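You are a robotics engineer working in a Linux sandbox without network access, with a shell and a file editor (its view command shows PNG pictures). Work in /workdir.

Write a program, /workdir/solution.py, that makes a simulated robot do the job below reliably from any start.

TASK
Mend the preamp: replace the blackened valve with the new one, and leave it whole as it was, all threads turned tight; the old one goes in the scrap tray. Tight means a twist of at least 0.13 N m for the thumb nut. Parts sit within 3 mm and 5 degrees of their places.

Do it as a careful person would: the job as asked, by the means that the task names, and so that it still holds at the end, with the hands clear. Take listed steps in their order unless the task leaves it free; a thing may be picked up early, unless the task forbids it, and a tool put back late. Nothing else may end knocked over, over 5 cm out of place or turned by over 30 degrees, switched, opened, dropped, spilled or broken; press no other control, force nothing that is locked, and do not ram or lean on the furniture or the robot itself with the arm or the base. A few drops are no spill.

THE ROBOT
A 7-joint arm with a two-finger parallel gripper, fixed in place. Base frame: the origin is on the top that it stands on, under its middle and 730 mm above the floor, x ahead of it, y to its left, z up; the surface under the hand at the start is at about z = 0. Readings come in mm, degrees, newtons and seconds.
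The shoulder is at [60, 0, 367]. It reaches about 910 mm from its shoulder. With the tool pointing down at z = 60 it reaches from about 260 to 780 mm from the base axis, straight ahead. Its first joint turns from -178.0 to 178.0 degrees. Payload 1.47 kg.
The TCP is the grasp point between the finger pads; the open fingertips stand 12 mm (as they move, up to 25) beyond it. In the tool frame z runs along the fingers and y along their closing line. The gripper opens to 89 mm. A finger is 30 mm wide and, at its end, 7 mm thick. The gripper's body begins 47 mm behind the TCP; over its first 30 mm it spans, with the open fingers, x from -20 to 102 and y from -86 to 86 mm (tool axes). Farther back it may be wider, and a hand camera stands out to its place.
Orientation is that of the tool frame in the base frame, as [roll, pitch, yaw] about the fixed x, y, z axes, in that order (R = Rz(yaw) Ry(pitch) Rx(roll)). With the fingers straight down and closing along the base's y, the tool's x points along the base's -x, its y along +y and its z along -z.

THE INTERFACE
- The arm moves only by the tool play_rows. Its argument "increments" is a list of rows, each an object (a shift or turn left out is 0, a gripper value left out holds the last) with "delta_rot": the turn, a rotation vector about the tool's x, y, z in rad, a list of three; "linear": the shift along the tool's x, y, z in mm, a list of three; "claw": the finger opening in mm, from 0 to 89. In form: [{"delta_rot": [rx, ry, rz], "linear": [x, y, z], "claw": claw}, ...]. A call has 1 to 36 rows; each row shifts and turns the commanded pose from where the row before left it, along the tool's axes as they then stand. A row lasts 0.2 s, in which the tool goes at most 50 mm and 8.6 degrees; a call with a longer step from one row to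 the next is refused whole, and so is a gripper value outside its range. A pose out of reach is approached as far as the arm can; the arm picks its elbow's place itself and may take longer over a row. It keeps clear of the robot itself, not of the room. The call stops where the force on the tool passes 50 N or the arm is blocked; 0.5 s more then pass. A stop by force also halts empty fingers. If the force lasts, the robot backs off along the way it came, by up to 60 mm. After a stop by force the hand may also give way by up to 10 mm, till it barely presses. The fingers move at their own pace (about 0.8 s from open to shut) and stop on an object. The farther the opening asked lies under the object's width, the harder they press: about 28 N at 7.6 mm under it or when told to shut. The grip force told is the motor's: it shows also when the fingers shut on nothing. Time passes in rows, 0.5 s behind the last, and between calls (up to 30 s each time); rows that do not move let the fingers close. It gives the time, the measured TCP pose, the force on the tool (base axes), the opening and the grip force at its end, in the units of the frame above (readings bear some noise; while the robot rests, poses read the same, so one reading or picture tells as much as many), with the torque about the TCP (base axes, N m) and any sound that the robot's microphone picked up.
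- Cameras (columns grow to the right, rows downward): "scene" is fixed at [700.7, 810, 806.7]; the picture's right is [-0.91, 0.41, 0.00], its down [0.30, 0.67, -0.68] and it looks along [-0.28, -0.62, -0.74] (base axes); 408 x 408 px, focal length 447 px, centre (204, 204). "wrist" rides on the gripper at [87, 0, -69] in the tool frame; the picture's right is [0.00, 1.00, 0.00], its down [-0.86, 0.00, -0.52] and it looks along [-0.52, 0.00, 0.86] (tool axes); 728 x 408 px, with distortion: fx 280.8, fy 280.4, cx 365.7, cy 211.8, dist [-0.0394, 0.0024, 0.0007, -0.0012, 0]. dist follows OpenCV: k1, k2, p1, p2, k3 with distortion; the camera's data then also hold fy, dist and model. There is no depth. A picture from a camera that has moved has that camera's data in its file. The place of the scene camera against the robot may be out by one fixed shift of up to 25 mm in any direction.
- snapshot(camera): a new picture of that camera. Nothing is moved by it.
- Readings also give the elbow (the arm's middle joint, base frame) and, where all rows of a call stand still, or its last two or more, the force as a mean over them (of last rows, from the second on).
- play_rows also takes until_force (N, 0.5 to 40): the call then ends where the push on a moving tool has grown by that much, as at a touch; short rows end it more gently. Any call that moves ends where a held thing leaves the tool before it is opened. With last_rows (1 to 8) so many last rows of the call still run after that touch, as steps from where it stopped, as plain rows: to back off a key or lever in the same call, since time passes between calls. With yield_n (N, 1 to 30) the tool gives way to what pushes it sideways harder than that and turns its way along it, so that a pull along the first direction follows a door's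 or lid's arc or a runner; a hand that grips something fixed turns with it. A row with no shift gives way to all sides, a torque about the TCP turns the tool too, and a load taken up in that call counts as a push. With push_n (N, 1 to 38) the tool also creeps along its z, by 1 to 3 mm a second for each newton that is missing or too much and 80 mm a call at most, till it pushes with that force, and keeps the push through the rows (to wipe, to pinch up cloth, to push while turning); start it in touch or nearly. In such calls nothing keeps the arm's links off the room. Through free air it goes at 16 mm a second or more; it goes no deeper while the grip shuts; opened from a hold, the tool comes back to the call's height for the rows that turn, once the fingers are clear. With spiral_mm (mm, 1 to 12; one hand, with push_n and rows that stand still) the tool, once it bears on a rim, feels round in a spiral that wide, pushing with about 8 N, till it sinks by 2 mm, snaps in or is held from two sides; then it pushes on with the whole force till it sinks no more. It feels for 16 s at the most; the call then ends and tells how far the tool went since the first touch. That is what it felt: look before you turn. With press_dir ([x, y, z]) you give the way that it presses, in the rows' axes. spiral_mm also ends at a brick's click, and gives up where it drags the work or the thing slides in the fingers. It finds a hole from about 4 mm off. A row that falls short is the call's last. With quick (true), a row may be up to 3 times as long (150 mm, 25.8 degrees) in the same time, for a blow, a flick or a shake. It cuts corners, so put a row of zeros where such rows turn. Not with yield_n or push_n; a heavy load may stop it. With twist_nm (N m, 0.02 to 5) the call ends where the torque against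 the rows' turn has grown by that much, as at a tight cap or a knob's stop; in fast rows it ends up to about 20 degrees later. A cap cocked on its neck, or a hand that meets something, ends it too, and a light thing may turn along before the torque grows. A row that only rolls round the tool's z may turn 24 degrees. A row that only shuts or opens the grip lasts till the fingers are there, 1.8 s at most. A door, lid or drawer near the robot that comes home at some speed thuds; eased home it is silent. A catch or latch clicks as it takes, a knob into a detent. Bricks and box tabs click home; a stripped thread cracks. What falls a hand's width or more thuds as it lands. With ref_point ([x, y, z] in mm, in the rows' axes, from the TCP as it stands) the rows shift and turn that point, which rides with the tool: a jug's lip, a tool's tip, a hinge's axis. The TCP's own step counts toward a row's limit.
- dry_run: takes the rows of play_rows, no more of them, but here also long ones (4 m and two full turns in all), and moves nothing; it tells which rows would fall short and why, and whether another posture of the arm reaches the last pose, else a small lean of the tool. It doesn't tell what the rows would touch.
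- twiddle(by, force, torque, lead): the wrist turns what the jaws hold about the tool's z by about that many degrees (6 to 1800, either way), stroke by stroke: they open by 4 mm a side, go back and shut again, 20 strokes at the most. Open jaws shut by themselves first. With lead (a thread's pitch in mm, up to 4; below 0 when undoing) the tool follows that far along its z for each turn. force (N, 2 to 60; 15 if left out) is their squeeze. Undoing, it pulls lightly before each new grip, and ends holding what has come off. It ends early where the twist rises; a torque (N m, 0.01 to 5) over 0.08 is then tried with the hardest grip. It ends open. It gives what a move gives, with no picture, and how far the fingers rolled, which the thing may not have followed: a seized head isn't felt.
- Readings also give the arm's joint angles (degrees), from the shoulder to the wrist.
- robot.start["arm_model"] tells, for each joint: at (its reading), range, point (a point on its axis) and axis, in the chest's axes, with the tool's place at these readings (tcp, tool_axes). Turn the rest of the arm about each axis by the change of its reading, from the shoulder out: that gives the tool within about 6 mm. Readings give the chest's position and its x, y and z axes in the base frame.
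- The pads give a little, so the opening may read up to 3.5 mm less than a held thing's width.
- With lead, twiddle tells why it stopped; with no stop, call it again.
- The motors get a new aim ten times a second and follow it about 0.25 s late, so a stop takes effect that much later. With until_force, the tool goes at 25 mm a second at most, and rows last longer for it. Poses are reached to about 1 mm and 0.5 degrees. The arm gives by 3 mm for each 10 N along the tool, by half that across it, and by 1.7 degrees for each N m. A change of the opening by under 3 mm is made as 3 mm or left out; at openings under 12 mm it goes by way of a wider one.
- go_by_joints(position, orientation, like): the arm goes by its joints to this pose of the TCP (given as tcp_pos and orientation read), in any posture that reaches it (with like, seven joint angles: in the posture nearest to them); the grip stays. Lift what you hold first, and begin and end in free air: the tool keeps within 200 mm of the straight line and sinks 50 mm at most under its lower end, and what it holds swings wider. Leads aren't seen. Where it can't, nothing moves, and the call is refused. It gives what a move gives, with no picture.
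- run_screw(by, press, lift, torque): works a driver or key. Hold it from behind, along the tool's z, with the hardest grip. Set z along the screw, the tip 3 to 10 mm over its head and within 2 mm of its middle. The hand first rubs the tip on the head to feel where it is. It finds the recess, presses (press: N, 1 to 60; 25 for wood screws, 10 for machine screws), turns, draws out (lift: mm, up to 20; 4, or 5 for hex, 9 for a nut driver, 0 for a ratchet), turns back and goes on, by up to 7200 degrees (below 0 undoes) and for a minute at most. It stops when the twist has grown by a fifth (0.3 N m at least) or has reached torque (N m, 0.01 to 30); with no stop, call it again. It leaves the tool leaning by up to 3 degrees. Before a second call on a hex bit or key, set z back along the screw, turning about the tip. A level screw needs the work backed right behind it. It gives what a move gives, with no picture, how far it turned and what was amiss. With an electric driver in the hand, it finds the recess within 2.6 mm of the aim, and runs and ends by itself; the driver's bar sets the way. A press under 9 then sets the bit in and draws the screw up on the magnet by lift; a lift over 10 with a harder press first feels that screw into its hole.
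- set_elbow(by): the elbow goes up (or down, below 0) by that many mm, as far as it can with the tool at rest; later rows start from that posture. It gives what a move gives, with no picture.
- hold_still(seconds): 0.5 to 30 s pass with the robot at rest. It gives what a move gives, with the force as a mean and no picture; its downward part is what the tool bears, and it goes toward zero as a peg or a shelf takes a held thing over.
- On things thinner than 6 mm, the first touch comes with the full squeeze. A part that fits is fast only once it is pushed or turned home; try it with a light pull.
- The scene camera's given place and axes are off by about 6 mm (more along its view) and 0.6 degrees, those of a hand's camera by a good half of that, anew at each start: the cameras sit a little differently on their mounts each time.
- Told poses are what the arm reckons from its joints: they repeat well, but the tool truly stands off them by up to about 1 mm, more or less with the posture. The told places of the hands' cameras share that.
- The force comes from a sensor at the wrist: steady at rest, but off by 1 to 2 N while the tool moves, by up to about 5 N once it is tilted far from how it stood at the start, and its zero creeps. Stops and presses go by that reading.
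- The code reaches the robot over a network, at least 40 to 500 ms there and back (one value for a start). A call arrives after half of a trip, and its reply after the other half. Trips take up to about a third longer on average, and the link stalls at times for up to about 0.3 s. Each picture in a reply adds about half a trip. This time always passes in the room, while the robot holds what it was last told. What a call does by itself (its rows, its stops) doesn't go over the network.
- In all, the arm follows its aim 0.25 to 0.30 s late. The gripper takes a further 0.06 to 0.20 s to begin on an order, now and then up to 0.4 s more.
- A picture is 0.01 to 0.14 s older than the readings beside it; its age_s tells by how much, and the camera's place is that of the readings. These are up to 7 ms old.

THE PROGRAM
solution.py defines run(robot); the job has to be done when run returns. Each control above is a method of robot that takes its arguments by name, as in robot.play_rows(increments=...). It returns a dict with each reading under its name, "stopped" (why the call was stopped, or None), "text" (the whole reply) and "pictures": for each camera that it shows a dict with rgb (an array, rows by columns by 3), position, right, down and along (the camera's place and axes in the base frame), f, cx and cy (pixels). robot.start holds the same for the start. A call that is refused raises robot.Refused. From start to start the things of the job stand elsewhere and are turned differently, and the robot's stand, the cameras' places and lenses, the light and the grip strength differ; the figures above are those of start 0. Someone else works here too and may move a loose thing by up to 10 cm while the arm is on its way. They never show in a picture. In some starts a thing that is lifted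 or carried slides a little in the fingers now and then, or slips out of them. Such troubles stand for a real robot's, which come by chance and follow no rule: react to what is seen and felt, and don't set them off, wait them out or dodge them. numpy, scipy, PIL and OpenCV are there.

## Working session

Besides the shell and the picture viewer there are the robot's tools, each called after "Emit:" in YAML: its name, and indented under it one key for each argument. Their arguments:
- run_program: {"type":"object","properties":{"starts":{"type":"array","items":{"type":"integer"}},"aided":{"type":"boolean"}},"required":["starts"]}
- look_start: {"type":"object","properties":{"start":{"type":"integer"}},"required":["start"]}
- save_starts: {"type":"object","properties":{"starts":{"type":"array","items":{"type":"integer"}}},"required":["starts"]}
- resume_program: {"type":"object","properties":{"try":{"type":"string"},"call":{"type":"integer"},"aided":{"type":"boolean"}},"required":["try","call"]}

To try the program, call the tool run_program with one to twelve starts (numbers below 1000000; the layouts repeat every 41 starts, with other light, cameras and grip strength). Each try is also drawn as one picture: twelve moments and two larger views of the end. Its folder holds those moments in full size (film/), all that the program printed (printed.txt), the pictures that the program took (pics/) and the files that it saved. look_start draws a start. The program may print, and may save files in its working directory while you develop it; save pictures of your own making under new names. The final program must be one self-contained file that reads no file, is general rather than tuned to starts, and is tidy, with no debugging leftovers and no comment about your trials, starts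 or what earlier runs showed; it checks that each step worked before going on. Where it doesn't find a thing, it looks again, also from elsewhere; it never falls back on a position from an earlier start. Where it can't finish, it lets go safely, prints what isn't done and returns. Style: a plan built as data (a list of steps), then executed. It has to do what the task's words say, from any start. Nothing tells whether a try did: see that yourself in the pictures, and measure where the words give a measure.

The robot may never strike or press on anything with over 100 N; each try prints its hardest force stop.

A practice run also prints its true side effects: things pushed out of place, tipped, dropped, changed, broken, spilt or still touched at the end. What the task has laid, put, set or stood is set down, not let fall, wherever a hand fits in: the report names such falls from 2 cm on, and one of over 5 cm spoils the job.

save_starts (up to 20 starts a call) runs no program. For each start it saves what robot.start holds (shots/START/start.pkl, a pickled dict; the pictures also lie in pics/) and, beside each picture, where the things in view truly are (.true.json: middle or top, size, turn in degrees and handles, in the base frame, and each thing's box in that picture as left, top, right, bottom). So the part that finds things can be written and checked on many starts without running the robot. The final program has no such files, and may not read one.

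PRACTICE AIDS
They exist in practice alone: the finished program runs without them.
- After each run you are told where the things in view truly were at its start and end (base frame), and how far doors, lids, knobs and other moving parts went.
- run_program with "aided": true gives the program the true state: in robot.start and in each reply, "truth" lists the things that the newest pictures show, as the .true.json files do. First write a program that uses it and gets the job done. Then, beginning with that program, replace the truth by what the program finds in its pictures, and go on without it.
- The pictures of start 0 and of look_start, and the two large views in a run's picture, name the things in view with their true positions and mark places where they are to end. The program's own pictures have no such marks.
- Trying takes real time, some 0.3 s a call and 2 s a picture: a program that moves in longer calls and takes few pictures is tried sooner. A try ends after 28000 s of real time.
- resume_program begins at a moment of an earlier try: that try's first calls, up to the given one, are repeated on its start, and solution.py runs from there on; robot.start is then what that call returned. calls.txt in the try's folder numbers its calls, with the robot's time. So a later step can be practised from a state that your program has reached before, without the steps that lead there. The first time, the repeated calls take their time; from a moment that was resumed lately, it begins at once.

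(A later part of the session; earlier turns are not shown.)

```bash
cd /workdir && cat src/30_hand.py
```

```text
# ------------------------------------------------------------------- handling

HOVER, CRUISE = 45.0, 230.0
AROUND = np.arange(0, 360, 15.0)

# Rounds of views over the bench: bearing from the mat's, radius, lean and height.
SURVEYS = (((25, 420, 30, 390), (5, 570, 20, 390), (-15, 420, 30, 390), (5, 380, 5, 390)),
           ((-10, 640, 25, 330), (25, 640, 25, 330), (45, 430, 15, 390), (-35, 430, 15, 390)))


def grips_from_above(height, azimuths):
    return [(0.0, Pose(UP * height, downward(angle))) for angle in azimuths]


def low_grips(part, stations, azimuths, leans, rolls):
    """Grips, at some stations along a low part's x, with which the hand just clears the bench."""
    hands = np.vstack([hand_skin(gap) for gap in (part.width, part.opening)])
    grips = []
    for station, angle, lean, roll in product(stations, azimuths, leans, rolls):
        axes = turn("z", angle) @ turn("x", roll) @ downward(0, lean)
        pose = Pose(vec(station, 0, 0) - axes @ vec(-6 * np.sign(lean), 0, 15), axes)
        skew = 0 if part.posture is NUT_FLAT else wrap(2 * angle) / 2
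        cost = (skew / 25) ** 2 + (roll / 12) ** 2 + ((station - stations[0]) / 35) ** 2 + abs(lean - leans[0]) / 60
        grips.append((cost, pose.raised(2.5 - pose(hands)[:, 2].min())))
    return grips


class Handler:
    """Looking, travelling, picking up and setting down."""

    def __init__(self, robot):
        self.arm, self.bench = Arm(robot), Bench()
        self.chain = self.arm.chain
        self.headed_for, self.shunned = self.arm.aim, []
        self.bearing = self.mat_bearing(View(robot.start["pictures"]["scene"]))

    # Looking

    def look(self):
        view = self.arm.look()
        if self.bench.held:
            view.blinds.append((self.bench.held.model, view.tool @ self.bench.grasp))
        return view

    def mat_bearing(self, view):
        """The bearing of the cutting mat, round which the job lies; None if the view doesn't show it."""
        points = view.at_height(np.argwhere(green_pixels(view))[:, ::-1], 0.0)
        points = points[self.chain.radius(points) < 950]
        return self.chain.bearing(np.median(points, 0)) if len(points) > 1000 else None

    def view_from_above(self, bearing, radius, lean, height):
        pose = Pose(self.chain.foot + heading(bearing) * radius + UP * height, downward(bearing, lean))
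        self.arm.swing(pose, self.chain.solve([pose])[0][0])
        return self.look()

    def survey(self):
        """Find all loose things and map the bench, from as many places as that takes."""
        arm, bench = self.arm, self.bench
        arm.go(self.chain.overhead(arm.aim, 330), claw=None if bench.held else 0)
        start = self.chain.bearing(arm.aim.p)
        for offset in (0, -60, 60, -120, 120):
            if self.bearing is None:
                self.bearing = self.mat_bearing(self.view_from_above(np.clip(start + offset, -170, 170), 430, 30, 390))
        if self.bearing is None:
            raise Failed("the cutting mat is not to be seen")
        span = np.arange(-1000, 1000, 6)
        spots = grid(span, span, 0)
        spots = spots[(np.abs(self.chain.radius(spots) - 570) < 380) &
                      (unit(spots - self.chain.foot) @ heading(self.bearing + 5) > 0.25)]
        views, unseen = [], bench.loose()
        for places in SURVEYS:
            views += [self.view_from_above(self.bearing + offset, *place) for offset, *place in places]
            bench.wood = wood_hues(views)
            if bench.wood is None:
                continue
            sight = Sight(views, bench.wood)
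            unseen = [part for part in unseen if not (part.pose and bench.confirm(part, sight, spots))]
            if bench.tray not in unseen:
                bench.note_scrapped(sight)
            if all([self.hunt(part, sight, spots) for part in bench.loose() if part.missed]):
                bench.ground = Ground(sight, bench.things(), bench.ground)
                return
        self.bearing = None if bench.wood is None else self.bearing
        raise Failed("can't find the " + ", the ".join(part.name for part in bench.loose() if part.missed))

    def hunt(self, part, sight, spots):
        """Find a missing part by its colours; one that may have fallen, by close looks at its likely places."""
        bench, last = self.bench, (part.pose, part.posture)
        if not (part.width and bench.ground):
            return bench.spot(part, sight, spots)
        likely = [(place @ posture.offset, posture)
                  for posture, place in bench.sightings(part, part.postures, sight, spots)[:3]]
        for (part.pose, part.posture), sides in zip([last, *likely], (5, 2, 2, 2)):
            if self.look_around(part, sides):
                return True
        part.pose, part.posture = last
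        return False

    def look_around(self, part, sides):
        """Look closely, from some sides, round the place where a part is thought to be; tell whether it is there."""
        centre = part.pose.p * (1, 1, 0) + UP * DECK
        poses = [Pose(centre, downward(self.chain.bearing(centre) + angle, lean)).backed(CRUISE - 20)
                 for angle, lean in ((0, 0), (90, 15), (-90, 15), (150, 0), (-150, 0), (0, 30), (180, 30))]
        for index in np.flatnonzero(self.rate(poses, self.arm.gap, self.load(), way=0 * UP) < np.inf)[:sides]:
            self.travel(poses[index])
            if self.bench.confirm(part, Sight([self.look()], self.bench.wood)):
                return True
        return False

    def confirm(self, part, view):
        if not self.bench.confirm(part, Sight([view], self.bench.wood)):
            part.missed = True
            raise Failed(f"the {part.name} isn't where it was")

    def inspect(self, part):
        """Look down on a loose part, past whatever is held, bring its pose up to date and return the sight."""
        arm, bench = self.arm, self.bench
        skin = part.pose(part.model.skin(20))
        turns = list(product(np.arange(-150, 181, 30), (0, 25)))
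        poses = [Pose(part.pose(part.model.middle), downward(azimuth(arm.aim.R[:, 0]) + angle, lean)).backed(CRUISE - 20)
                 for angle, lean in turns]
        hidden = [sum(model.hides(other.local(pose(arm.camera.p)), other.local(skin)).mean()
                      for model, other in bench.things([part, bench.tray])) for pose in poses]
        costs = self.rate(poses, arm.gap, self.load(), way=0 * UP) + np.abs(turns) @ (0.002, 0.015) + 3 * vec(*hidden)
        self.travel(poses[costs.argmin()])
        view = self.look()
        self.confirm(part, view)
        return Sight([view], bench.wood)

    def check_grasp(self, view, height=None):
        """Bring the held part's place in the jaws up to date, at the height that it is felt to have; it may slide."""
        bench, axes = self.bench, view.tool.R
        held, slides, slack = view.tool @ bench.grasp, (0, 4, -4, 8, -8), IN_JAWS
        if height is not None:
            held, slack = held.raised(height - held.p[2]), slack * (1, 1, 0.01, 1, 1, 1)
        pose, match = fit([view], bench.held.model, held, slack, axes=axes)
        if match < 0.85:
            shifts = sorted(product(slides, (0,), slides if height is None else (0,)), key=np.linalg.norm)[1:]
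            slid = best_fit([view], bench.held.model, [held.shifted(axes @ shift) for shift in shifts], slack, axes)
            pose, match = slid if slid[1] > match + 0.1 else (pose, match)
        if match < 0.45:
            raise Failed(f"the {bench.held.name} doesn't sit well in the jaws")
        bench.grasp = view.tool.inv() @ pose

    def check_held(self):
        """Make sure that what should be in the jaws still is."""
        part = self.bench.held
        if part and (self.arm.gap < part.width - 6 or self.arm.lost):
            part.lay(self.arm.pose @ self.bench.grasp)
            part.missed, self.bench.held = True, None
            raise Failed(f"the {part.name} slipped out of the jaws")

    # Travelling

    def clearance(self, poses, gap, load=None, but=()):
        """For each tool pose, how far the hand and its load (points in the tool frame) are from obstacles."""
        hand = hand_skin(gap)
        skin = hand if load is None else np.vstack([hand, load])
        points = np.array([pose(skin) for pose in poses])
        gaps = [self.bench.distance(points, but), 10 * points[:, :len(hand), 2]]
        rims = np.vstack([pose(model.rims) for model, pose in self.bench.things(but)] + [-1000 * UP])
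        rims = np.array([pose.local(rims) for pose in poses])
        return np.hstack(gaps + [solid.distance(rims) for solid in hand_bulk(gap)]).min(1)

    def rate(self, poses, gap, load=None, but=(), way=None):
        """What it costs to come down to each tool pose: much near obstacles and limits, endless beyond them."""
        joints, ease = self.chain.solve(poses)
        costs, able = np.full(len(poses), np.inf), np.flatnonzero(ease > 0.08)
        if len(able):
            near = [poses[i] for i in able]
            hover = [pose.backed(HOVER) if way is None else pose.shifted(way) for pose in near]
            high = [self.chain.overhead(pose, CRUISE) for pose in hover]
            between = [Pose((a.p + b.p) / 2, a.R) for a, b in zip(hover, high)]
            room = np.min([self.clearance(stage, gap, load, but) for stage in (near, hover, between, high)], 0)
            ease = np.min([ease[able], self.chain.solve(hover)[1], self.chain.solve(high)[1]], 0)
            cost = 3 * np.maximum(1 - room / 22, 0) ** 2 + 3 * np.maximum(1 - ease / 0.6, 0) ** 2
            cost += np.abs(joints[able] - self.arm.joints).max(1) / 1000
            for bad in self.shunned:
                cost += [2 * (np.linalg.norm(pose.p - bad.p) < 40 and np.linalg.norm(pose.R - bad.R) < 0.4) for pose in hover]
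            costs[able] = np.where((room > 2.4) & (ease > 0.08), cost, np.inf)
        return costs

    def load(self):
        return self.bench.grasp(self.bench.held.model.skin(15)) if self.bench.held else None

    def travel(self, goal, claw=None):
        """Go to a pose by way of a height at which nothing is in the way."""
        arm, chain = self.arm, self.chain
        self.headed_for, gap = goal, max(arm.gap, claw or 0)
        for height in (CRUISE - 50, CRUISE, 310, 390):
            start, end = chain.overhead(arm.aim, height), chain.overhead(goal, height)
            first = chain.descend(start.p[None], start.R[None], arm.joints[None])[0][0]
            last = chain.solve([end])[0][0]
            places, axes, _ = chain.forward(np.linspace(first, last, 24))
            if self.clearance(list(map(Pose, places, axes)), gap, self.load()).min() > 30:
                break
        if start.p[2] > arm.aim.p[2]:
            self.go(start)
        try:
            arm.swing(end, last)
        finally:
            self.check_held()
        if claw and abs(claw - arm.gap) > 2:
            arm.grip(claw)
        if np.linalg.norm(goal.p - end.p) > 0 and self.touch(goal, force=10, step=5):
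            raise Failed("the hand met something on its way down")

    def go(self, *goals, **options):
        try:
            self.arm.go(*goals, **options)
        finally:
            self.check_held()

    def touch(self, goal, force=3.0, step=2.0):
        touched = self.arm.touch(goal, force, step)
        self.check_held()
        return touched

    # Picking up

    def approach(self, part, grips, also=0, limit=np.inf):
        """Hover over the best of some grips on a part, and return it; None if none of them will do.

        grips are (cost, tool pose) in the part's level frame, or in its home if it is fitted.
        The part is looked at from there, and followed if it isn't where it was.
        """
        bench = self.bench
        watched = bench.preamp if part.fitted else part

        def frame_now():
            return bench.home(part) if part.fitted else part.place

        for _ in range(4):
            before, posture = frame_now(), part.posture
            poses = [before @ grip for _, grip in grips]
            costs = np.array([cost for cost, _ in grips]) + self.rate(poses, part.opening, but=[watched]) + also
            if costs.min() >= limit:
                return None
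            grip = grips[costs.argmin()][1]
            self.travel((before @ grip).backed(HOVER), claw=part.opening)
            self.confirm(watched, self.look())
            after = frame_now()
            if part.posture is not posture:
                raise Failed(f"the {part.name} doesn't lie as it did")
            if np.linalg.norm(after.p - before.p) < 12 and abs(wrap(after.yaw - before.yaw)) < 10:
                return after @ grip
        raise Failed(f"the {part.name} keeps moving")

    def come_down(self, part, grip):
        """Go from a hover to the grip on a part."""
        self.go(grip.backed(HOVER - 12))
        if self.touch(grip, force=6, step=4):
            self.go(grip.backed(HOVER))
            raise Failed(f"the fingers met something at the {part.name}")

    def shut_on(self, part):
        self.arm.grip(0)
        if not -5 < self.arm.gap - part.width < 3.5:
            raise Failed(f"the jaws missed the {part.name}")

    def close_on(self, part, grip):
        self.come_down(part, grip)
        self.shut_on(part)

    def hold(self, part, pose):
        """Note that a part, which was at a pose, is now held, centred and squared by the jaws."""
        grasp = self.arm.pose.inv() @ pose
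        axis = grasp.R[:, 2]
        waist = grasp.p + axis * ((vec(0, 0, 15) - grasp.p) @ axis)
        square = frame(axis * (1, 0, 1), grasp.R[:, 0]) @ grasp.R.T
        self.bench.held = part
        self.bench.grasp = Pose(waist * (1, 0, 1) + square @ (grasp.p - waist), square @ grasp.R)
        self.bench.set_fitted(part, False)

    def pick_up(self, part, grips, also=0, limit=np.inf):
        """Pick up a loose part; tell whether any of the grips would do."""
        grip = self.approach(part, grips, also, limit)
        if grip is None:
            return False
        self.close_on(part, grip)
        self.hold(part, part.pose)
        self.go(grip.raised(10), step=5)
        self.go(grip.backed(HOVER))
        return True

    def seize(self, part):
        """Pick up a loose part in any way."""
        leans = (0, 18, -18, 35, -35, 50, 62)
        skews = [end + skew for end in (0, 180) for skew in range(-45, 46, 15)]
        if part.posture is NUT_FLAT:
            grips = [(cost + abs(aside) / 15, grip @ Pose(vec(aside, 0, 0)))
                     for cost, grip in low_grips(part, (0,), AROUND, leans, (0,)) for aside in (0, 9)
                     if not aside or grip.tilt > 179]
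        elif part.posture is NUT_ON_EDGE:
            grips = low_grips(part, (0,), skews[1:6] + skews[8:13], (62, 56, 50), (0,))
        elif part.posture is GUARD_FLAT:
            grips = low_grips(part, (0, 25, -25, 50, -50), (0, 180), leans, (0, 12, -12))
        elif part.posture is STANDING:
            grips = [(abs(lean) / 40, Pose(UP * 48, downward(angle, lean)).backed(18))
                     for angle, lean in product(AROUND, leans[:5])]
        else:
            grips = low_grips(part, (42,), skews, leans, (0, 10, -10, 20, -20))
        costs, poses = vec(*(cost for cost, _ in grips)), [part.place @ grip for _, grip in grips]
        wide, narrow = ((costs + self.rate(poses, part.width + spare, but=[part])).min() for spare in (WIDE, NARROW))
        part.spare_opening = NARROW if narrow + 0.9 < wide else WIDE
        try:
            if not self.pick_up(part, grips):
                raise Failed(f"the {part.name} lies out of reach")
        finally:
            part.spare_opening = WIDE

    def fetch(self, part, grips, also=0):
        """Pick up a loose part by one of some grips; if it lies badly for all of them, first lay it elsewhere."""
        costs = np.array([cost for cost, _ in grips]) + also
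        if self.pick_up(part, grips, also, limit=costs.min() + 2):
            return
        self.seize(part)
        self.put_aside(grips[costs.argmin()][1])
        if not self.pick_up(part, grips, also):
            raise Failed(f"the {part.name} lies out of reach")

    # Setting down

    def resting(self, spot, axes, floor=0.0):
        """The tool pose with these axes at which the held part just rests on a floor, with its middle over a spot."""
        load = self.load() @ axes.T
        middle = (load.min(0) + load.max(0)) / 2
        return Pose(vec(spot[0] - middle[0], spot[1] - middle[1], floor - load[:, 2].min()), axes)

    def free_places(self, turns):
        """Costs and tool poses, each with one of these axes, that set the held part on bare bench, the best first."""
        bench, opening = self.bench, self.bench.held.opening
        span = np.arange(-900, 900, 18)
        spots = grid(span, span, 0)
        spots = spots[(bench.ground.room_at(spots) > 20) & (np.abs(self.chain.radius(spots) - 490) < 180)]
        fingers = grid((-15, 15), (-opening / 2 - 8, opening / 2 + 8), 20)
        ways = np.linspace(self.arm.aim.p * (1, 1, 0), spots, 24)
        over_things = np.maximum(bench.distance(ways + UP * 5) < 12, 0.12).mean(0)
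        carrying, places = over_things * np.linalg.norm(ways[-1] - ways[0], axis=1) / 120, []
        for axes in turns:
            over = self.resting(0 * UP, axes)
            feet = spots[:, None] + over(np.vstack([self.load()[::3], fingers])) * (1, 1, 0) + UP * 5
            room = np.minimum(bench.ground.room_at(feet), bench.distance(feet)).min(1)
            costs = 4 * np.maximum(1 - room / 40, 0) ** 2 + carrying
            if bench.new in bench.loose():
                costs += np.maximum(1 - np.linalg.norm(feet - bench.new.pose.p, axis=2).min(1) / 130, 0)
            places += [(cost, over.shifted(spot)) for cost, spot in zip(costs[room > 6], spots[room > 6])]
        return sorted(places, key=lambda entry: entry[0])

    def best_place(self, turns, posture, next_grip):
        """The free place that is easiest to set the held part on, and to take it from by a next grip."""
        part, places, best = self.bench.held, self.free_places(turns), (np.inf, None)
        for first in range(0, len(places), 200):
            costs, poses = zip(*places[first:first + 200])
            if costs[0] + 0.4 > best[0]:
                break
            costs = costs + self.rate(poses, part.opening, self.load(), way=UP * HOVER)
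            if next_grip:
                costs += self.rate([posture.place(pose @ self.bench.grasp) @ next_grip for pose in poses], part.opening)
            best = min(best, (costs.min(), poses[costs.argmin()]), key=lambda entry: entry[0])
        if np.isinf(best[0]):
            raise Failed(f"there is no room to set the {part.name} down")
        return best[1]

    def release(self):
        """Let go of the held part where it rests, and draw back from it."""
        arm, bench = self.arm, self.bench
        self.go(arm.aim.raised(0.5))
        part, bench.held = bench.held, None
        part.lay(arm.pose @ bench.grasp)
        arm.grip(part.opening)
        arm.go(arm.aim.backed(HOVER), step=15)

    def set_down(self, goal):
        """Lower the held part from above a tool pose till it rests, and let go of it."""
        if self.touch(goal.raised(9), force=5, step=5) or not self.touch(goal.raised(-9)):
            self.go(goal.raised(HOVER))
            raise Failed(f"the {self.bench.held.name} doesn't come to rest where it should")
        self.release()

    def put_aside(self, next_grip=None):
        """Set whatever is held on the bare bench, if need be where a next grip on it is easy."""
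        bench, part = self.bench, self.bench.held
        if not part:
            return
        posture, axes = part.postures[0], bench.grasp.R.T
        if part.posture is NUT_ON_EDGE:
            axes = downward(0)  # Gripped at a slant, it then leans so little that it settles on its face.
        elif STANDING in part.postures:
            if -bench.grasp.R[2, 2] > np.cos(np.radians(45)):
                posture = STANDING
            else:
                axes = frame(vec(1, 0, 0), UP) @ frame(bench.grasp.R[:, 2], -UP).T
        goal = self.best_place([turn("z", angle) @ axes for angle in AROUND], posture, next_grip)
        self.travel(goal.raised(HOVER))
        like, seen = Sight([self.look()], bench.wood).each(BENCH, goal(self.load()) * (1, 1, 0))
        if (seen - like).sum() > 0.4 * seen.sum() + 3:
            raise Failed(f"the place for the {part.name} isn't free")
        self.set_down(goal)
```

```bash
cd /workdir && cat src/12_things.py src/14_ground.py
```

```text
# ------------------------------------------------------------------ the parts

# The preamp's frame lies on the bench midway between its studs, with y toward its back.
STUD, SOCKET = 82.0, 30.0
DECK, SOCKET_TOP, GUARD_TOP, STUD_TOP = 33.0, 36.0, 105.4, 115.0
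GUARD_HEIGHT, GUARD_RIM, NUT_HEIGHT, NUT_RADIUS, PITCH = 10.1, 12.0, 13.0, 9.45, 0.8
THREAD = 2180.0  # how far a nut turns from tight till it is free
PIN, BASE_HEIGHT, BASE_RADIUS, GLASS_RADIUS, VALVE_TOP = 12.0, 19.0, 14.85, 13.8, 62.0
TRAY_FLOOR, TRAY_RIM = 4.0, 25.0


def nut_model():
    """A thumb nut, from the middle of its underside."""
    return (Model().ring(0, 0, NUT_HEIGHT, NUT_RADIUS).ring(0, 0, 0.1, NUT_RADIUS).ring(0, 0, NUT_HEIGHT, 2.57, 10)
            .drum(0, 0, 0, NUT_HEIGHT, NUT_RADIUS).outline(0, 0, 0, NUT_HEIGHT, NUT_RADIUS, 4))


def guard_model():
    """The guard, from the middle of its top."""
    model = Model().oblong(-96, 96, -22, 22, 0, 6).box(-96, 96, -22, 22, -GUARD_HEIGHT, 0)
    for side in (-1, 1):
        model.line((-96, 22 * side, -GUARD_HEIGHT), (96, 22 * side, -GUARD_HEIGHT), 6)
        for x in (11 * side, 33 * side, 55 * side):
            model.oblong(x - 2.5, x + 2.5, -13, 13, 0, 5)
    return model


def valve_model(cap_height, cap_radius):
    """A valve, from the middle of its base's underside, with z toward its top and its stripe at -y."""
    return (Model().ring(0, 0, 0, BASE_RADIUS, 40).ring(0, 0, BASE_HEIGHT, BASE_RADIUS, 24)
            .ring(0, 0, cap_height, cap_radius, 36).drum(0, 0, -PIN, 0, 9.5)
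            .drum(0, 0, 0, BASE_HEIGHT, BASE_RADIUS).drum(0, 0, BASE_HEIGHT, 56, cap_radius)
            .outline(0, 0, 0, BASE_HEIGHT, BASE_RADIUS, 10).outline(0, 0, 23, 46, GLASS_RADIUS, 6))


def tray_model():
    """The scrap tray, from the middle of its underside."""
    model = Model().box(-42, 42, -64, 64, 0, TRAY_FLOOR - 2)
    for side in (-1, 1):
        model.line((45 * side, -56, TRAY_RIM), (45 * side, 56, TRAY_RIM))
        model.line((-34, 67.5 * side, TRAY_RIM), (34, 67.5 * side, TRAY_RIM))
        model.box(*sorted(side * vec(41, 46)), -68, 68, 0, TRAY_RIM)
        model.box(-46, 46, *sorted(side * vec(63, 68)), 0, TRAY_RIM)
    return model


def preamp_model(guard=False, nuts=(), empty=()):
    """The preamp with or without its guard; nuts and empty sockets are named by their sides."""
    model = Model().oblong(-98, 98, -37, 73, DECK, 6).box(-98, 98, -37, 73, 0, DECK)
    model.box(-39, 39, 40, 71, DECK, 75)
    for side in (-1, 1):
        x = SOCKET * side
        model.oblong(x - 18, x + 18, -18, 18, SOCKET_TOP - 0.1)
        model.loop([(x, -18.7, DECK), (x - 3, -24.5, DECK), (x + 3, -24.5, DECK)], 3)
        model.drum(STUD * side, 0, DECK, 103, 5.4).outline(STUD * side, 0, DECK, 103, 5.4, 8)
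        model.drum(STUD * side, 0, 103, STUD_TOP, 2.2)
        if side in empty:
            model.oblong(x - 11, x + 11, -11, 11, SOCKET_TOP)
            for across in (-5.75, 5.75):
                model.ring(x + across, -5.8, SOCKET_TOP, 2.0, 8).ring(x + across, 5.73, SOCKET_TOP, 1.5, 8)
        else:
            model.drum(x, 0, SOCKET_TOP, SOCKET_TOP + VALVE_TOP, 16)
        if side in nuts:
            model.add(nut_model(), vec(STUD * side, 0, GUARD_TOP))
    return model.add(guard_model(), UP * GUARD_TOP) if guard else model


# ------------------------------------------------------------ colour searches

# Hues (see View.hues) against those of the bench's wood: their middle and their spread.
MATERIALS = {
    "wood": ((0.0, -0.01, -0.15), (0.055, 0.065, 0.6)),
    "mat": ((-0.52, 0.02, -0.6), (0.22, 0.1, 0.6)),
    "cloth": ((-0.27, 0.32, -0.4), (0.1, 0.1, 0.4)),
    "paper": ((-0.07, 0.14, -0.1), (0.06, 0.06, 0.5)),
    "beech": ((0.11, -0.13, -0.3), (0.07, 0.08, 0.6)),
    "cream": ((-0.05, 0.07, 0.0), (0.05, 0.06, 0.55)),
    "steel": ((-0.11, 0.22, -0.2), (0.07, 0.07, 0.35)),
    "black": ((-0.08, 0.2, -1.1), (0.13, 0.14, 0.55)),
    "red": ((0.8, 0.03, -1.0), (0.35, 0.2, 0.8)),
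    "brass": ((0.1, -0.7, -0.1), (0.2, 0.35, 1.0)),
    "brown": ((0.13, 0.1, -1.2), (0.15, 0.13, 0.55)),
    "glass": ((-0.1, 0.14, -0.6), (0.16, 0.12, 0.8)),
}
BENCH = ("wood", "mat")


def green_pixels(view):
    """Where the green cutting mat shows, under any light."""
    red, blue, _ = view.hues.transpose(2, 0, 1)
    return ndimage.binary_opening((red < -0.17) & (blue < 0) & (view.clear > 0.5), iterations=2)


def wood_hues(views):
    """The hues of the bench's wood: the commonest near those that the mat's own suggest."""
    mat = np.vstack([view.hues[green_pixels(view)] for view in views])
    if len(mat) < 2000:
        return None
    hues = np.vstack([view.hues[view.clear > 0.5][::7] for view in views])
    wood = np.median(mat, 0) + (0.55, -0.03, 0.6)
    for _ in range(8):
        weight = np.exp(-(((hues - wood) / (0.04, 0.04, 0.2)) ** 2).sum(1)) + 1e-12
        wood = weight @ hues / weight.sum()
    return wood


class Sight:
    """Some views together, read as materials."""

    def __init__(self, views, wood):
        self.views, self.wood, self.images = views, wood, {}

    def image(self, view, materials):
        """How much each pixel looks like one of the materials, beside whether it is clear."""
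        if (id(view), materials) not in self.images:
            hues = view.hues - self.wood.astype(np.float32)
            far = np.min([(((hues - np.float32(MATERIALS[name][0])) / np.float32(MATERIALS[name][1])) ** 2).sum(2)
                          for name in materials], 0)
            self.images[id(view), materials] = np.dstack([view.clear / (1 + far ** 3), view.clear])
        return self.images[id(view), materials]

    def each(self, materials, points):
        """For each view and point: the likeness to the materials, and whether the point is in view."""
        both = np.array([view.sample(self.image(view, materials), view.project(points)) for view in self.views])
        return both[..., 0], both[..., 1]

    def share(self, materials, points):
        """The mean likeness over the views and over the points' last axis; low where little is in view."""
        like, seen = self.each(materials, points)
        return like.sum((0, -1)) / np.maximum(seen.sum((0, -1)), 0.7 * points.shape[-2])

    def score(self, looks, places):
        """How well a thing's looks fit at each of some places (x, y, yaw, z), from 0 to 1."""
        x0, y0, yaw, z0 = places.T[..., None]
        cos, sin = np.cos(np.radians(yaw)), np.sin(np.radians(yaw))
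        total = 0
        for materials, weight, points in looks:
            x, y, z = points.T
            share = self.share(materials, np.dstack([x0 + cos * x - sin * y, y0 + sin * x + cos * y, z0 + z]))
            if materials is BENCH:
                share[places[:, 3] > 0] = 0.6
            total = total + abs(weight) * np.log(0.05 + 0.95 * (share if weight > 0 else 1 - share))
        return np.exp(total / sum(abs(weight) for _, weight, _ in looks))

    def search(self, looks, spots, turns=36, count=5):
        """The best few places for a thing, as (score, pose), with its first patch over one of the spots."""
        materials, _, points = looks[0]
        anchor = points.mean(0)
        likeness = self.share(materials, spots[:, None] + grid((-3, 3), (-3, 3), anchor[2]))
        spots = spots[np.argsort(-likeness)[:min(600, (likeness > 0.15).sum())]]
        if not len(spots):
            return []
        places = np.vstack([np.insert(spots - turn("z", yaw) @ anchor * (1, 1, 0), 2, yaw, 1)
                            for yaw in np.arange(turns) * 360 / turns])
        scores, found = self.score(looks, places), []
        steps = np.array(list(product(*[(0, -1, 1)] * 3, (0,))))
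        while len(found) < count and scores.max() > 0.1:
            best = places[scores.argmax()]
            scores[scores.argmax()] = 0
            for size in (3, 3, 2, 2, 1, 1, 0.5):
                near = best + steps * size
                tried = self.score(looks, near)
                best = near[tried.argmax()]
            scores[np.linalg.norm((places - best) * (1, 1, 0, 1), axis=1) < 30] = 0
            found.append((float(tried.max()), flat_pose(best, *best[2:])))
        return sorted(found, key=lambda entry: -entry[0])


# A thing's looks are patches: their materials, their weight (below 0: anything else) and their points.

@dataclass(eq=False)
class Posture:
    """A way for a thing to lie: its looks in a level frame on the bench, and its own frame in that one."""
    looks: list
    offset: Pose
    slack: np.ndarray
    turns: int = 36  # at how many turns its looks are tried
    yaws: tuple = (0, 6, -6)  # by how much it may be turned from what they tell

    def place(self, pose):
        """The level frame in which a thing at this pose lies: on the bench, or on top of another thing."""
        level = pose @ self.offset.inv()
        return flat_pose(level.p, level.yaw, level.p[2] * (level.p[2] > 3))


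def preamp_posture(guard):
    looks = [(("steel",), 1, grid((-31, -10, 10, 31), (47, 55, 63), 73)),
             (("steel",), -0.7, border(46, 22, 73) + (0, 55, 0)),
             (("cream",), 1, grid((-91, -68, 68, 91), (42, 66), DECK)),
             (("cream",), 0.5, grid((-91, -62, 0, 62, 91), (-31,), DECK)),
             (("cream",), -0.5, border(112, 69, DECK / 2) + (0, 18, 0))]
    looks += [(("black",), 1, grid((-90, -66, -22, 22, 66, 90), (-17, 17), GUARD_TOP))] * guard
    return Posture(looks, Pose(0 * UP), NEAR_BENCH)


TRAY_FLAT = Posture([(("red",), 0.1, grid((22, 30), (44, 52), TRAY_FLOOR)),
                     (("red",), 1, grid((-30, 0, 30), (-50, -17, 17, 50), TRAY_FLOOR)),
                     (("red",), 1, border(41, 63, TRAY_RIM - 5)),
                     (("red",), -1, border(51, 73, TRAY_RIM - 5))], Pose(0 * UP), ON_BENCH)
GUARD_FLAT = Posture([(("black",), 1, grid((-22, 0, 22), (-16, 0, 16), GUARD_HEIGHT)),
                      (("black",), 1, grid((-91, -68, -44, 44, 68, 91), (-18, 18), GUARD_HEIGHT)),
                      (BENCH, 1, border(106, 33, GUARD_HEIGHT / 2))], Pose(UP * GUARD_HEIGHT), NEAR_BENCH)
NUT_FLAT = Posture([(("brass",), 1, circle(6.2, NUT_HEIGHT, 8)),
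                    (("brass",), -0.7, circle(15, NUT_HEIGHT - 3, 12)),
                    (BENCH, 0.5, circle(24, NUT_HEIGHT / 2, 12))], Pose(0 * UP), ROUND_ON_BENCH, 1, (0,))
NUT_ON_EDGE = Posture(NUT_FLAT.looks, Pose(vec(-NUT_HEIGHT / 2, 0, NUT_RADIUS), frame(vec(1, 0, 0), UP)),
                      ROLLED_OVER, 1, range(0, 180, 30))
STANDING = Posture([(("black", "glass", "steel"), 1, circle(7, PIN + VALVE_TOP - 3, 8)),
                    (("black", "glass", "steel", "brown"), 1,
                     np.vstack([circle(7, PIN + z, 4) for z in (3, 15, 30, 45)])),
                    (BENCH, 1, circle(30, 40, 12))], Pose(UP * PIN), ROUND_ON_BENCH, 1, (0,))
LYING = Posture([(("brown",), 1.3, grid((4, 9.5, 15), (-9, 0, 9), 15)),
                 (("glass", "black"), 1, grid((28, 37, 46, 54), (-4, 4), 15)),
                 (("brown",), -0.5, grid((-10, 30, 40), (-9, 9), 15)),
                 (BENCH, 1, border(50, 26, 8) + (25, 0, 0))],
                Pose(UP * 15, frame(vec(1, 0, -0.03), UP)), ROLLED_OVER)


def soundness(view, pose):
    """Two signs of a sound valve: the light that comes through its glass, and the glitter of its mirrored top."""
    facing = azimuth(pose.local(view.camera.p))
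    wall = [heading(facing + angle) * GLASS_RADIUS + UP * z for angle in range(-60, 61, 15) for z in range(24, 42, 3)]
    top = np.vstack([circle(radius, VALVE_TOP - radius ** 2 / 25, 16) for radius in (2, 4, 6, 8)])
    wall, top = (np.log(view.colours(pose(points)).mean(1) + 6) for points in (wall, top))
    return vec(np.median(wall), top.std())


def stripe_angle(view, pose):
    """By how much a valve is turned from a pose, told by the pale stripe on its base; None if that isn't seen."""
    outward = circle(1, 0, 360) @ turn("z", 90)
    points = pose(outward[:, None] * BASE_RADIUS + np.arange(4, 15, 2)[:, None] * UP)
    light = np.log(view.colours(points).mean(2) + 6).mean(1)
    facing = outward @ unit(pose.local(view.camera.p) * (1, 1, 0))
    band = (light - np.maximum(np.roll(light, 16), np.roll(light, -16))) * (facing > 0.5)
    peak = band.argmax()
    if band[peak] * facing[peak] < 0.35:
        return None
    near = peak + np.arange(-14, 15)
    weight = np.maximum(light[near % 360] - (light[peak] - 0.7 * band[peak]), 0)
    return wrap(float(near @ weight / weight.sum()))


# ------------------------------------------------------------------ the bench

class Ground:
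    """A map of the bench: where it is bare, and how high whatever else stands on it may be.

    What the views don't show is taken from the map before, or else counts as cluttered.
    """

    CELL, SIZE, WORKING_ROOM = 5.0, 440, 200.0
    LEVELS = (0, 25, 55, 80, 110, 140, 170, 200, 235, 275)

    def __init__(self, sight, things, before=None):
        axis = (np.arange(self.SIZE) - self.SIZE / 2) * self.CELL
        self.cells = grid(axis, axis, 0)
        like = {name: self.mapped(sight.each((name,), self.cells)[0] > 0.4).any(0)
                for name in ("wood", "mat", "cloth", "beech", "paper")}
        seen = self.mapped(sight.each(("wood",), self.cells)[1] > 0.5)
        hidden = self.mapped(np.array([self.hidden(view, things) for view in sight.views]))
        shown = (seen & ~hidden).any(0)
        clutter = ~(like["wood"] | like["mat"] | like["cloth"]) & (shown | ~seen.any(0))
        if before:
            like = {name: np.where(shown, like[name], before.like[name]) for name in like}
            clutter = np.where(shown, clutter, before.clutter)
        self.like, self.clutter = like, clutter
        clutter = ndimage.binary_opening(clutter, np.ones((3, 3)))
        bulky = ndimage.binary_opening(clutter & ~like["beech"], np.ones((6, 6)))
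        stand = self.mapped((np.abs(self.cells[:, 0] + 12) < 190) & (np.abs(self.cells[:, 1]) < 178))
        self.heights = np.max([25.0 * clutter, 55.0 * bulky, 110.0 * stand], 0)

        # Leaflets lean back from one side of the mat, and the bench's working room lies across from them.
        # The floor looks like the bench's wood, so elsewhere the bench counts only as far as things stand on it.
        mat = self.cells[self.largest(like["mat"]).ravel()]
        middle, (length, width), angle = cv2.minAreaRect(mat[:, :2].astype(np.float32))
        feet = np.vstack([mat] + [pose(model.skin(60)) for model, pose in things])
        sides, reaches = [], np.zeros(4)
        for quarter, (ahead, aside) in enumerate([(length, width), (width, length)] * 2):
            side = flat_pose(middle, angle + 90 * quarter) @ Pose(vec(ahead / 2, 0, 0))
            beyond, along, _ = self.mapped(side.local(self.cells).T)
            abreast = np.abs(along) < aside / 2 - 30
            sides.append(beyond)
            reaches[quarter] = max(reaches[quarter], side.local(feet)[:, 0].max() + 20)
            if (like["paper"] & clutter)[abreast & (np.abs(beyond - 150) < 150)].mean() > 0.25:
                foot = min((d for d in range(-80, 0, 5) if clutter[abreast & (np.abs(beyond - d) < 5)].mean() > 0.45),
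                           default=0)
                slope = np.clip(1.45 * (beyond - foot) + 10, 0, 270)
                self.heights = np.maximum(self.heights, (abreast | clutter) * slope)
                reaches[quarter - 2] = max(reaches[quarter - 2], self.WORKING_ROOM)
        on_bench = np.all(np.array(sides) < reaches[:, None, None], 0)
        self.gaps = np.array([self.distances(self.heights > level) for level in self.LEVELS[:-1]])
        surface = ndimage.binary_closing(like["wood"] | like["mat"], np.ones((3, 3)))
        self.room = self.distances(~(surface & on_bench & (self.heights == 0)))

    def mapped(self, values):
        return values.reshape(*values.shape[:-1], self.SIZE, self.SIZE)

    def index(self, points):
        index = np.round(points[..., :2] / self.CELL + self.SIZE / 2).astype(int).clip(0, self.SIZE - 1)
        return index[..., 0], index[..., 1]

    def distances(self, region):
        """For each cell, how far it lies from a region."""
        return cv2.distanceTransform((~region).astype(np.uint8), cv2.DIST_L2, 5).clip(0, 1e3) * self.CELL

    def hidden(self, view, things):
        """Which cells the view can't see for the things."""
        hidden = np.zeros(len(self.cells), bool)
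        for model, pose in things:
            near = np.linalg.norm(self.cells - pose.p, axis=1) < 350
            hidden[near] |= model.hides(pose.local(view.camera.p), pose.local(self.cells[near]), grow=10)
        return hidden

    @staticmethod
    def largest(region):
        """The largest piece of a region, with its thin lines filled in."""
        solid = ndimage.binary_closing(ndimage.binary_opening(region, np.ones((3, 3))), iterations=2)
        labels, count = ndimage.label(solid)
        if not count:
            raise Failed("the mat is not to be seen")
        return labels == 1 + np.bincount(labels.ravel())[1:].argmax()

    def distance(self, points):
        """How far each point lies from whatever stands on the bench."""
        index = self.index(points)
        return np.min([np.hypot(gaps[index], np.maximum(points[..., 2] - top, 0))
                       for gaps, top in zip(self.gaps, self.LEVELS[1:])], 0)

    def room_at(self, points):
        """How far the bare bench stretches round each point."""
        return self.room[self.index(points)]
```

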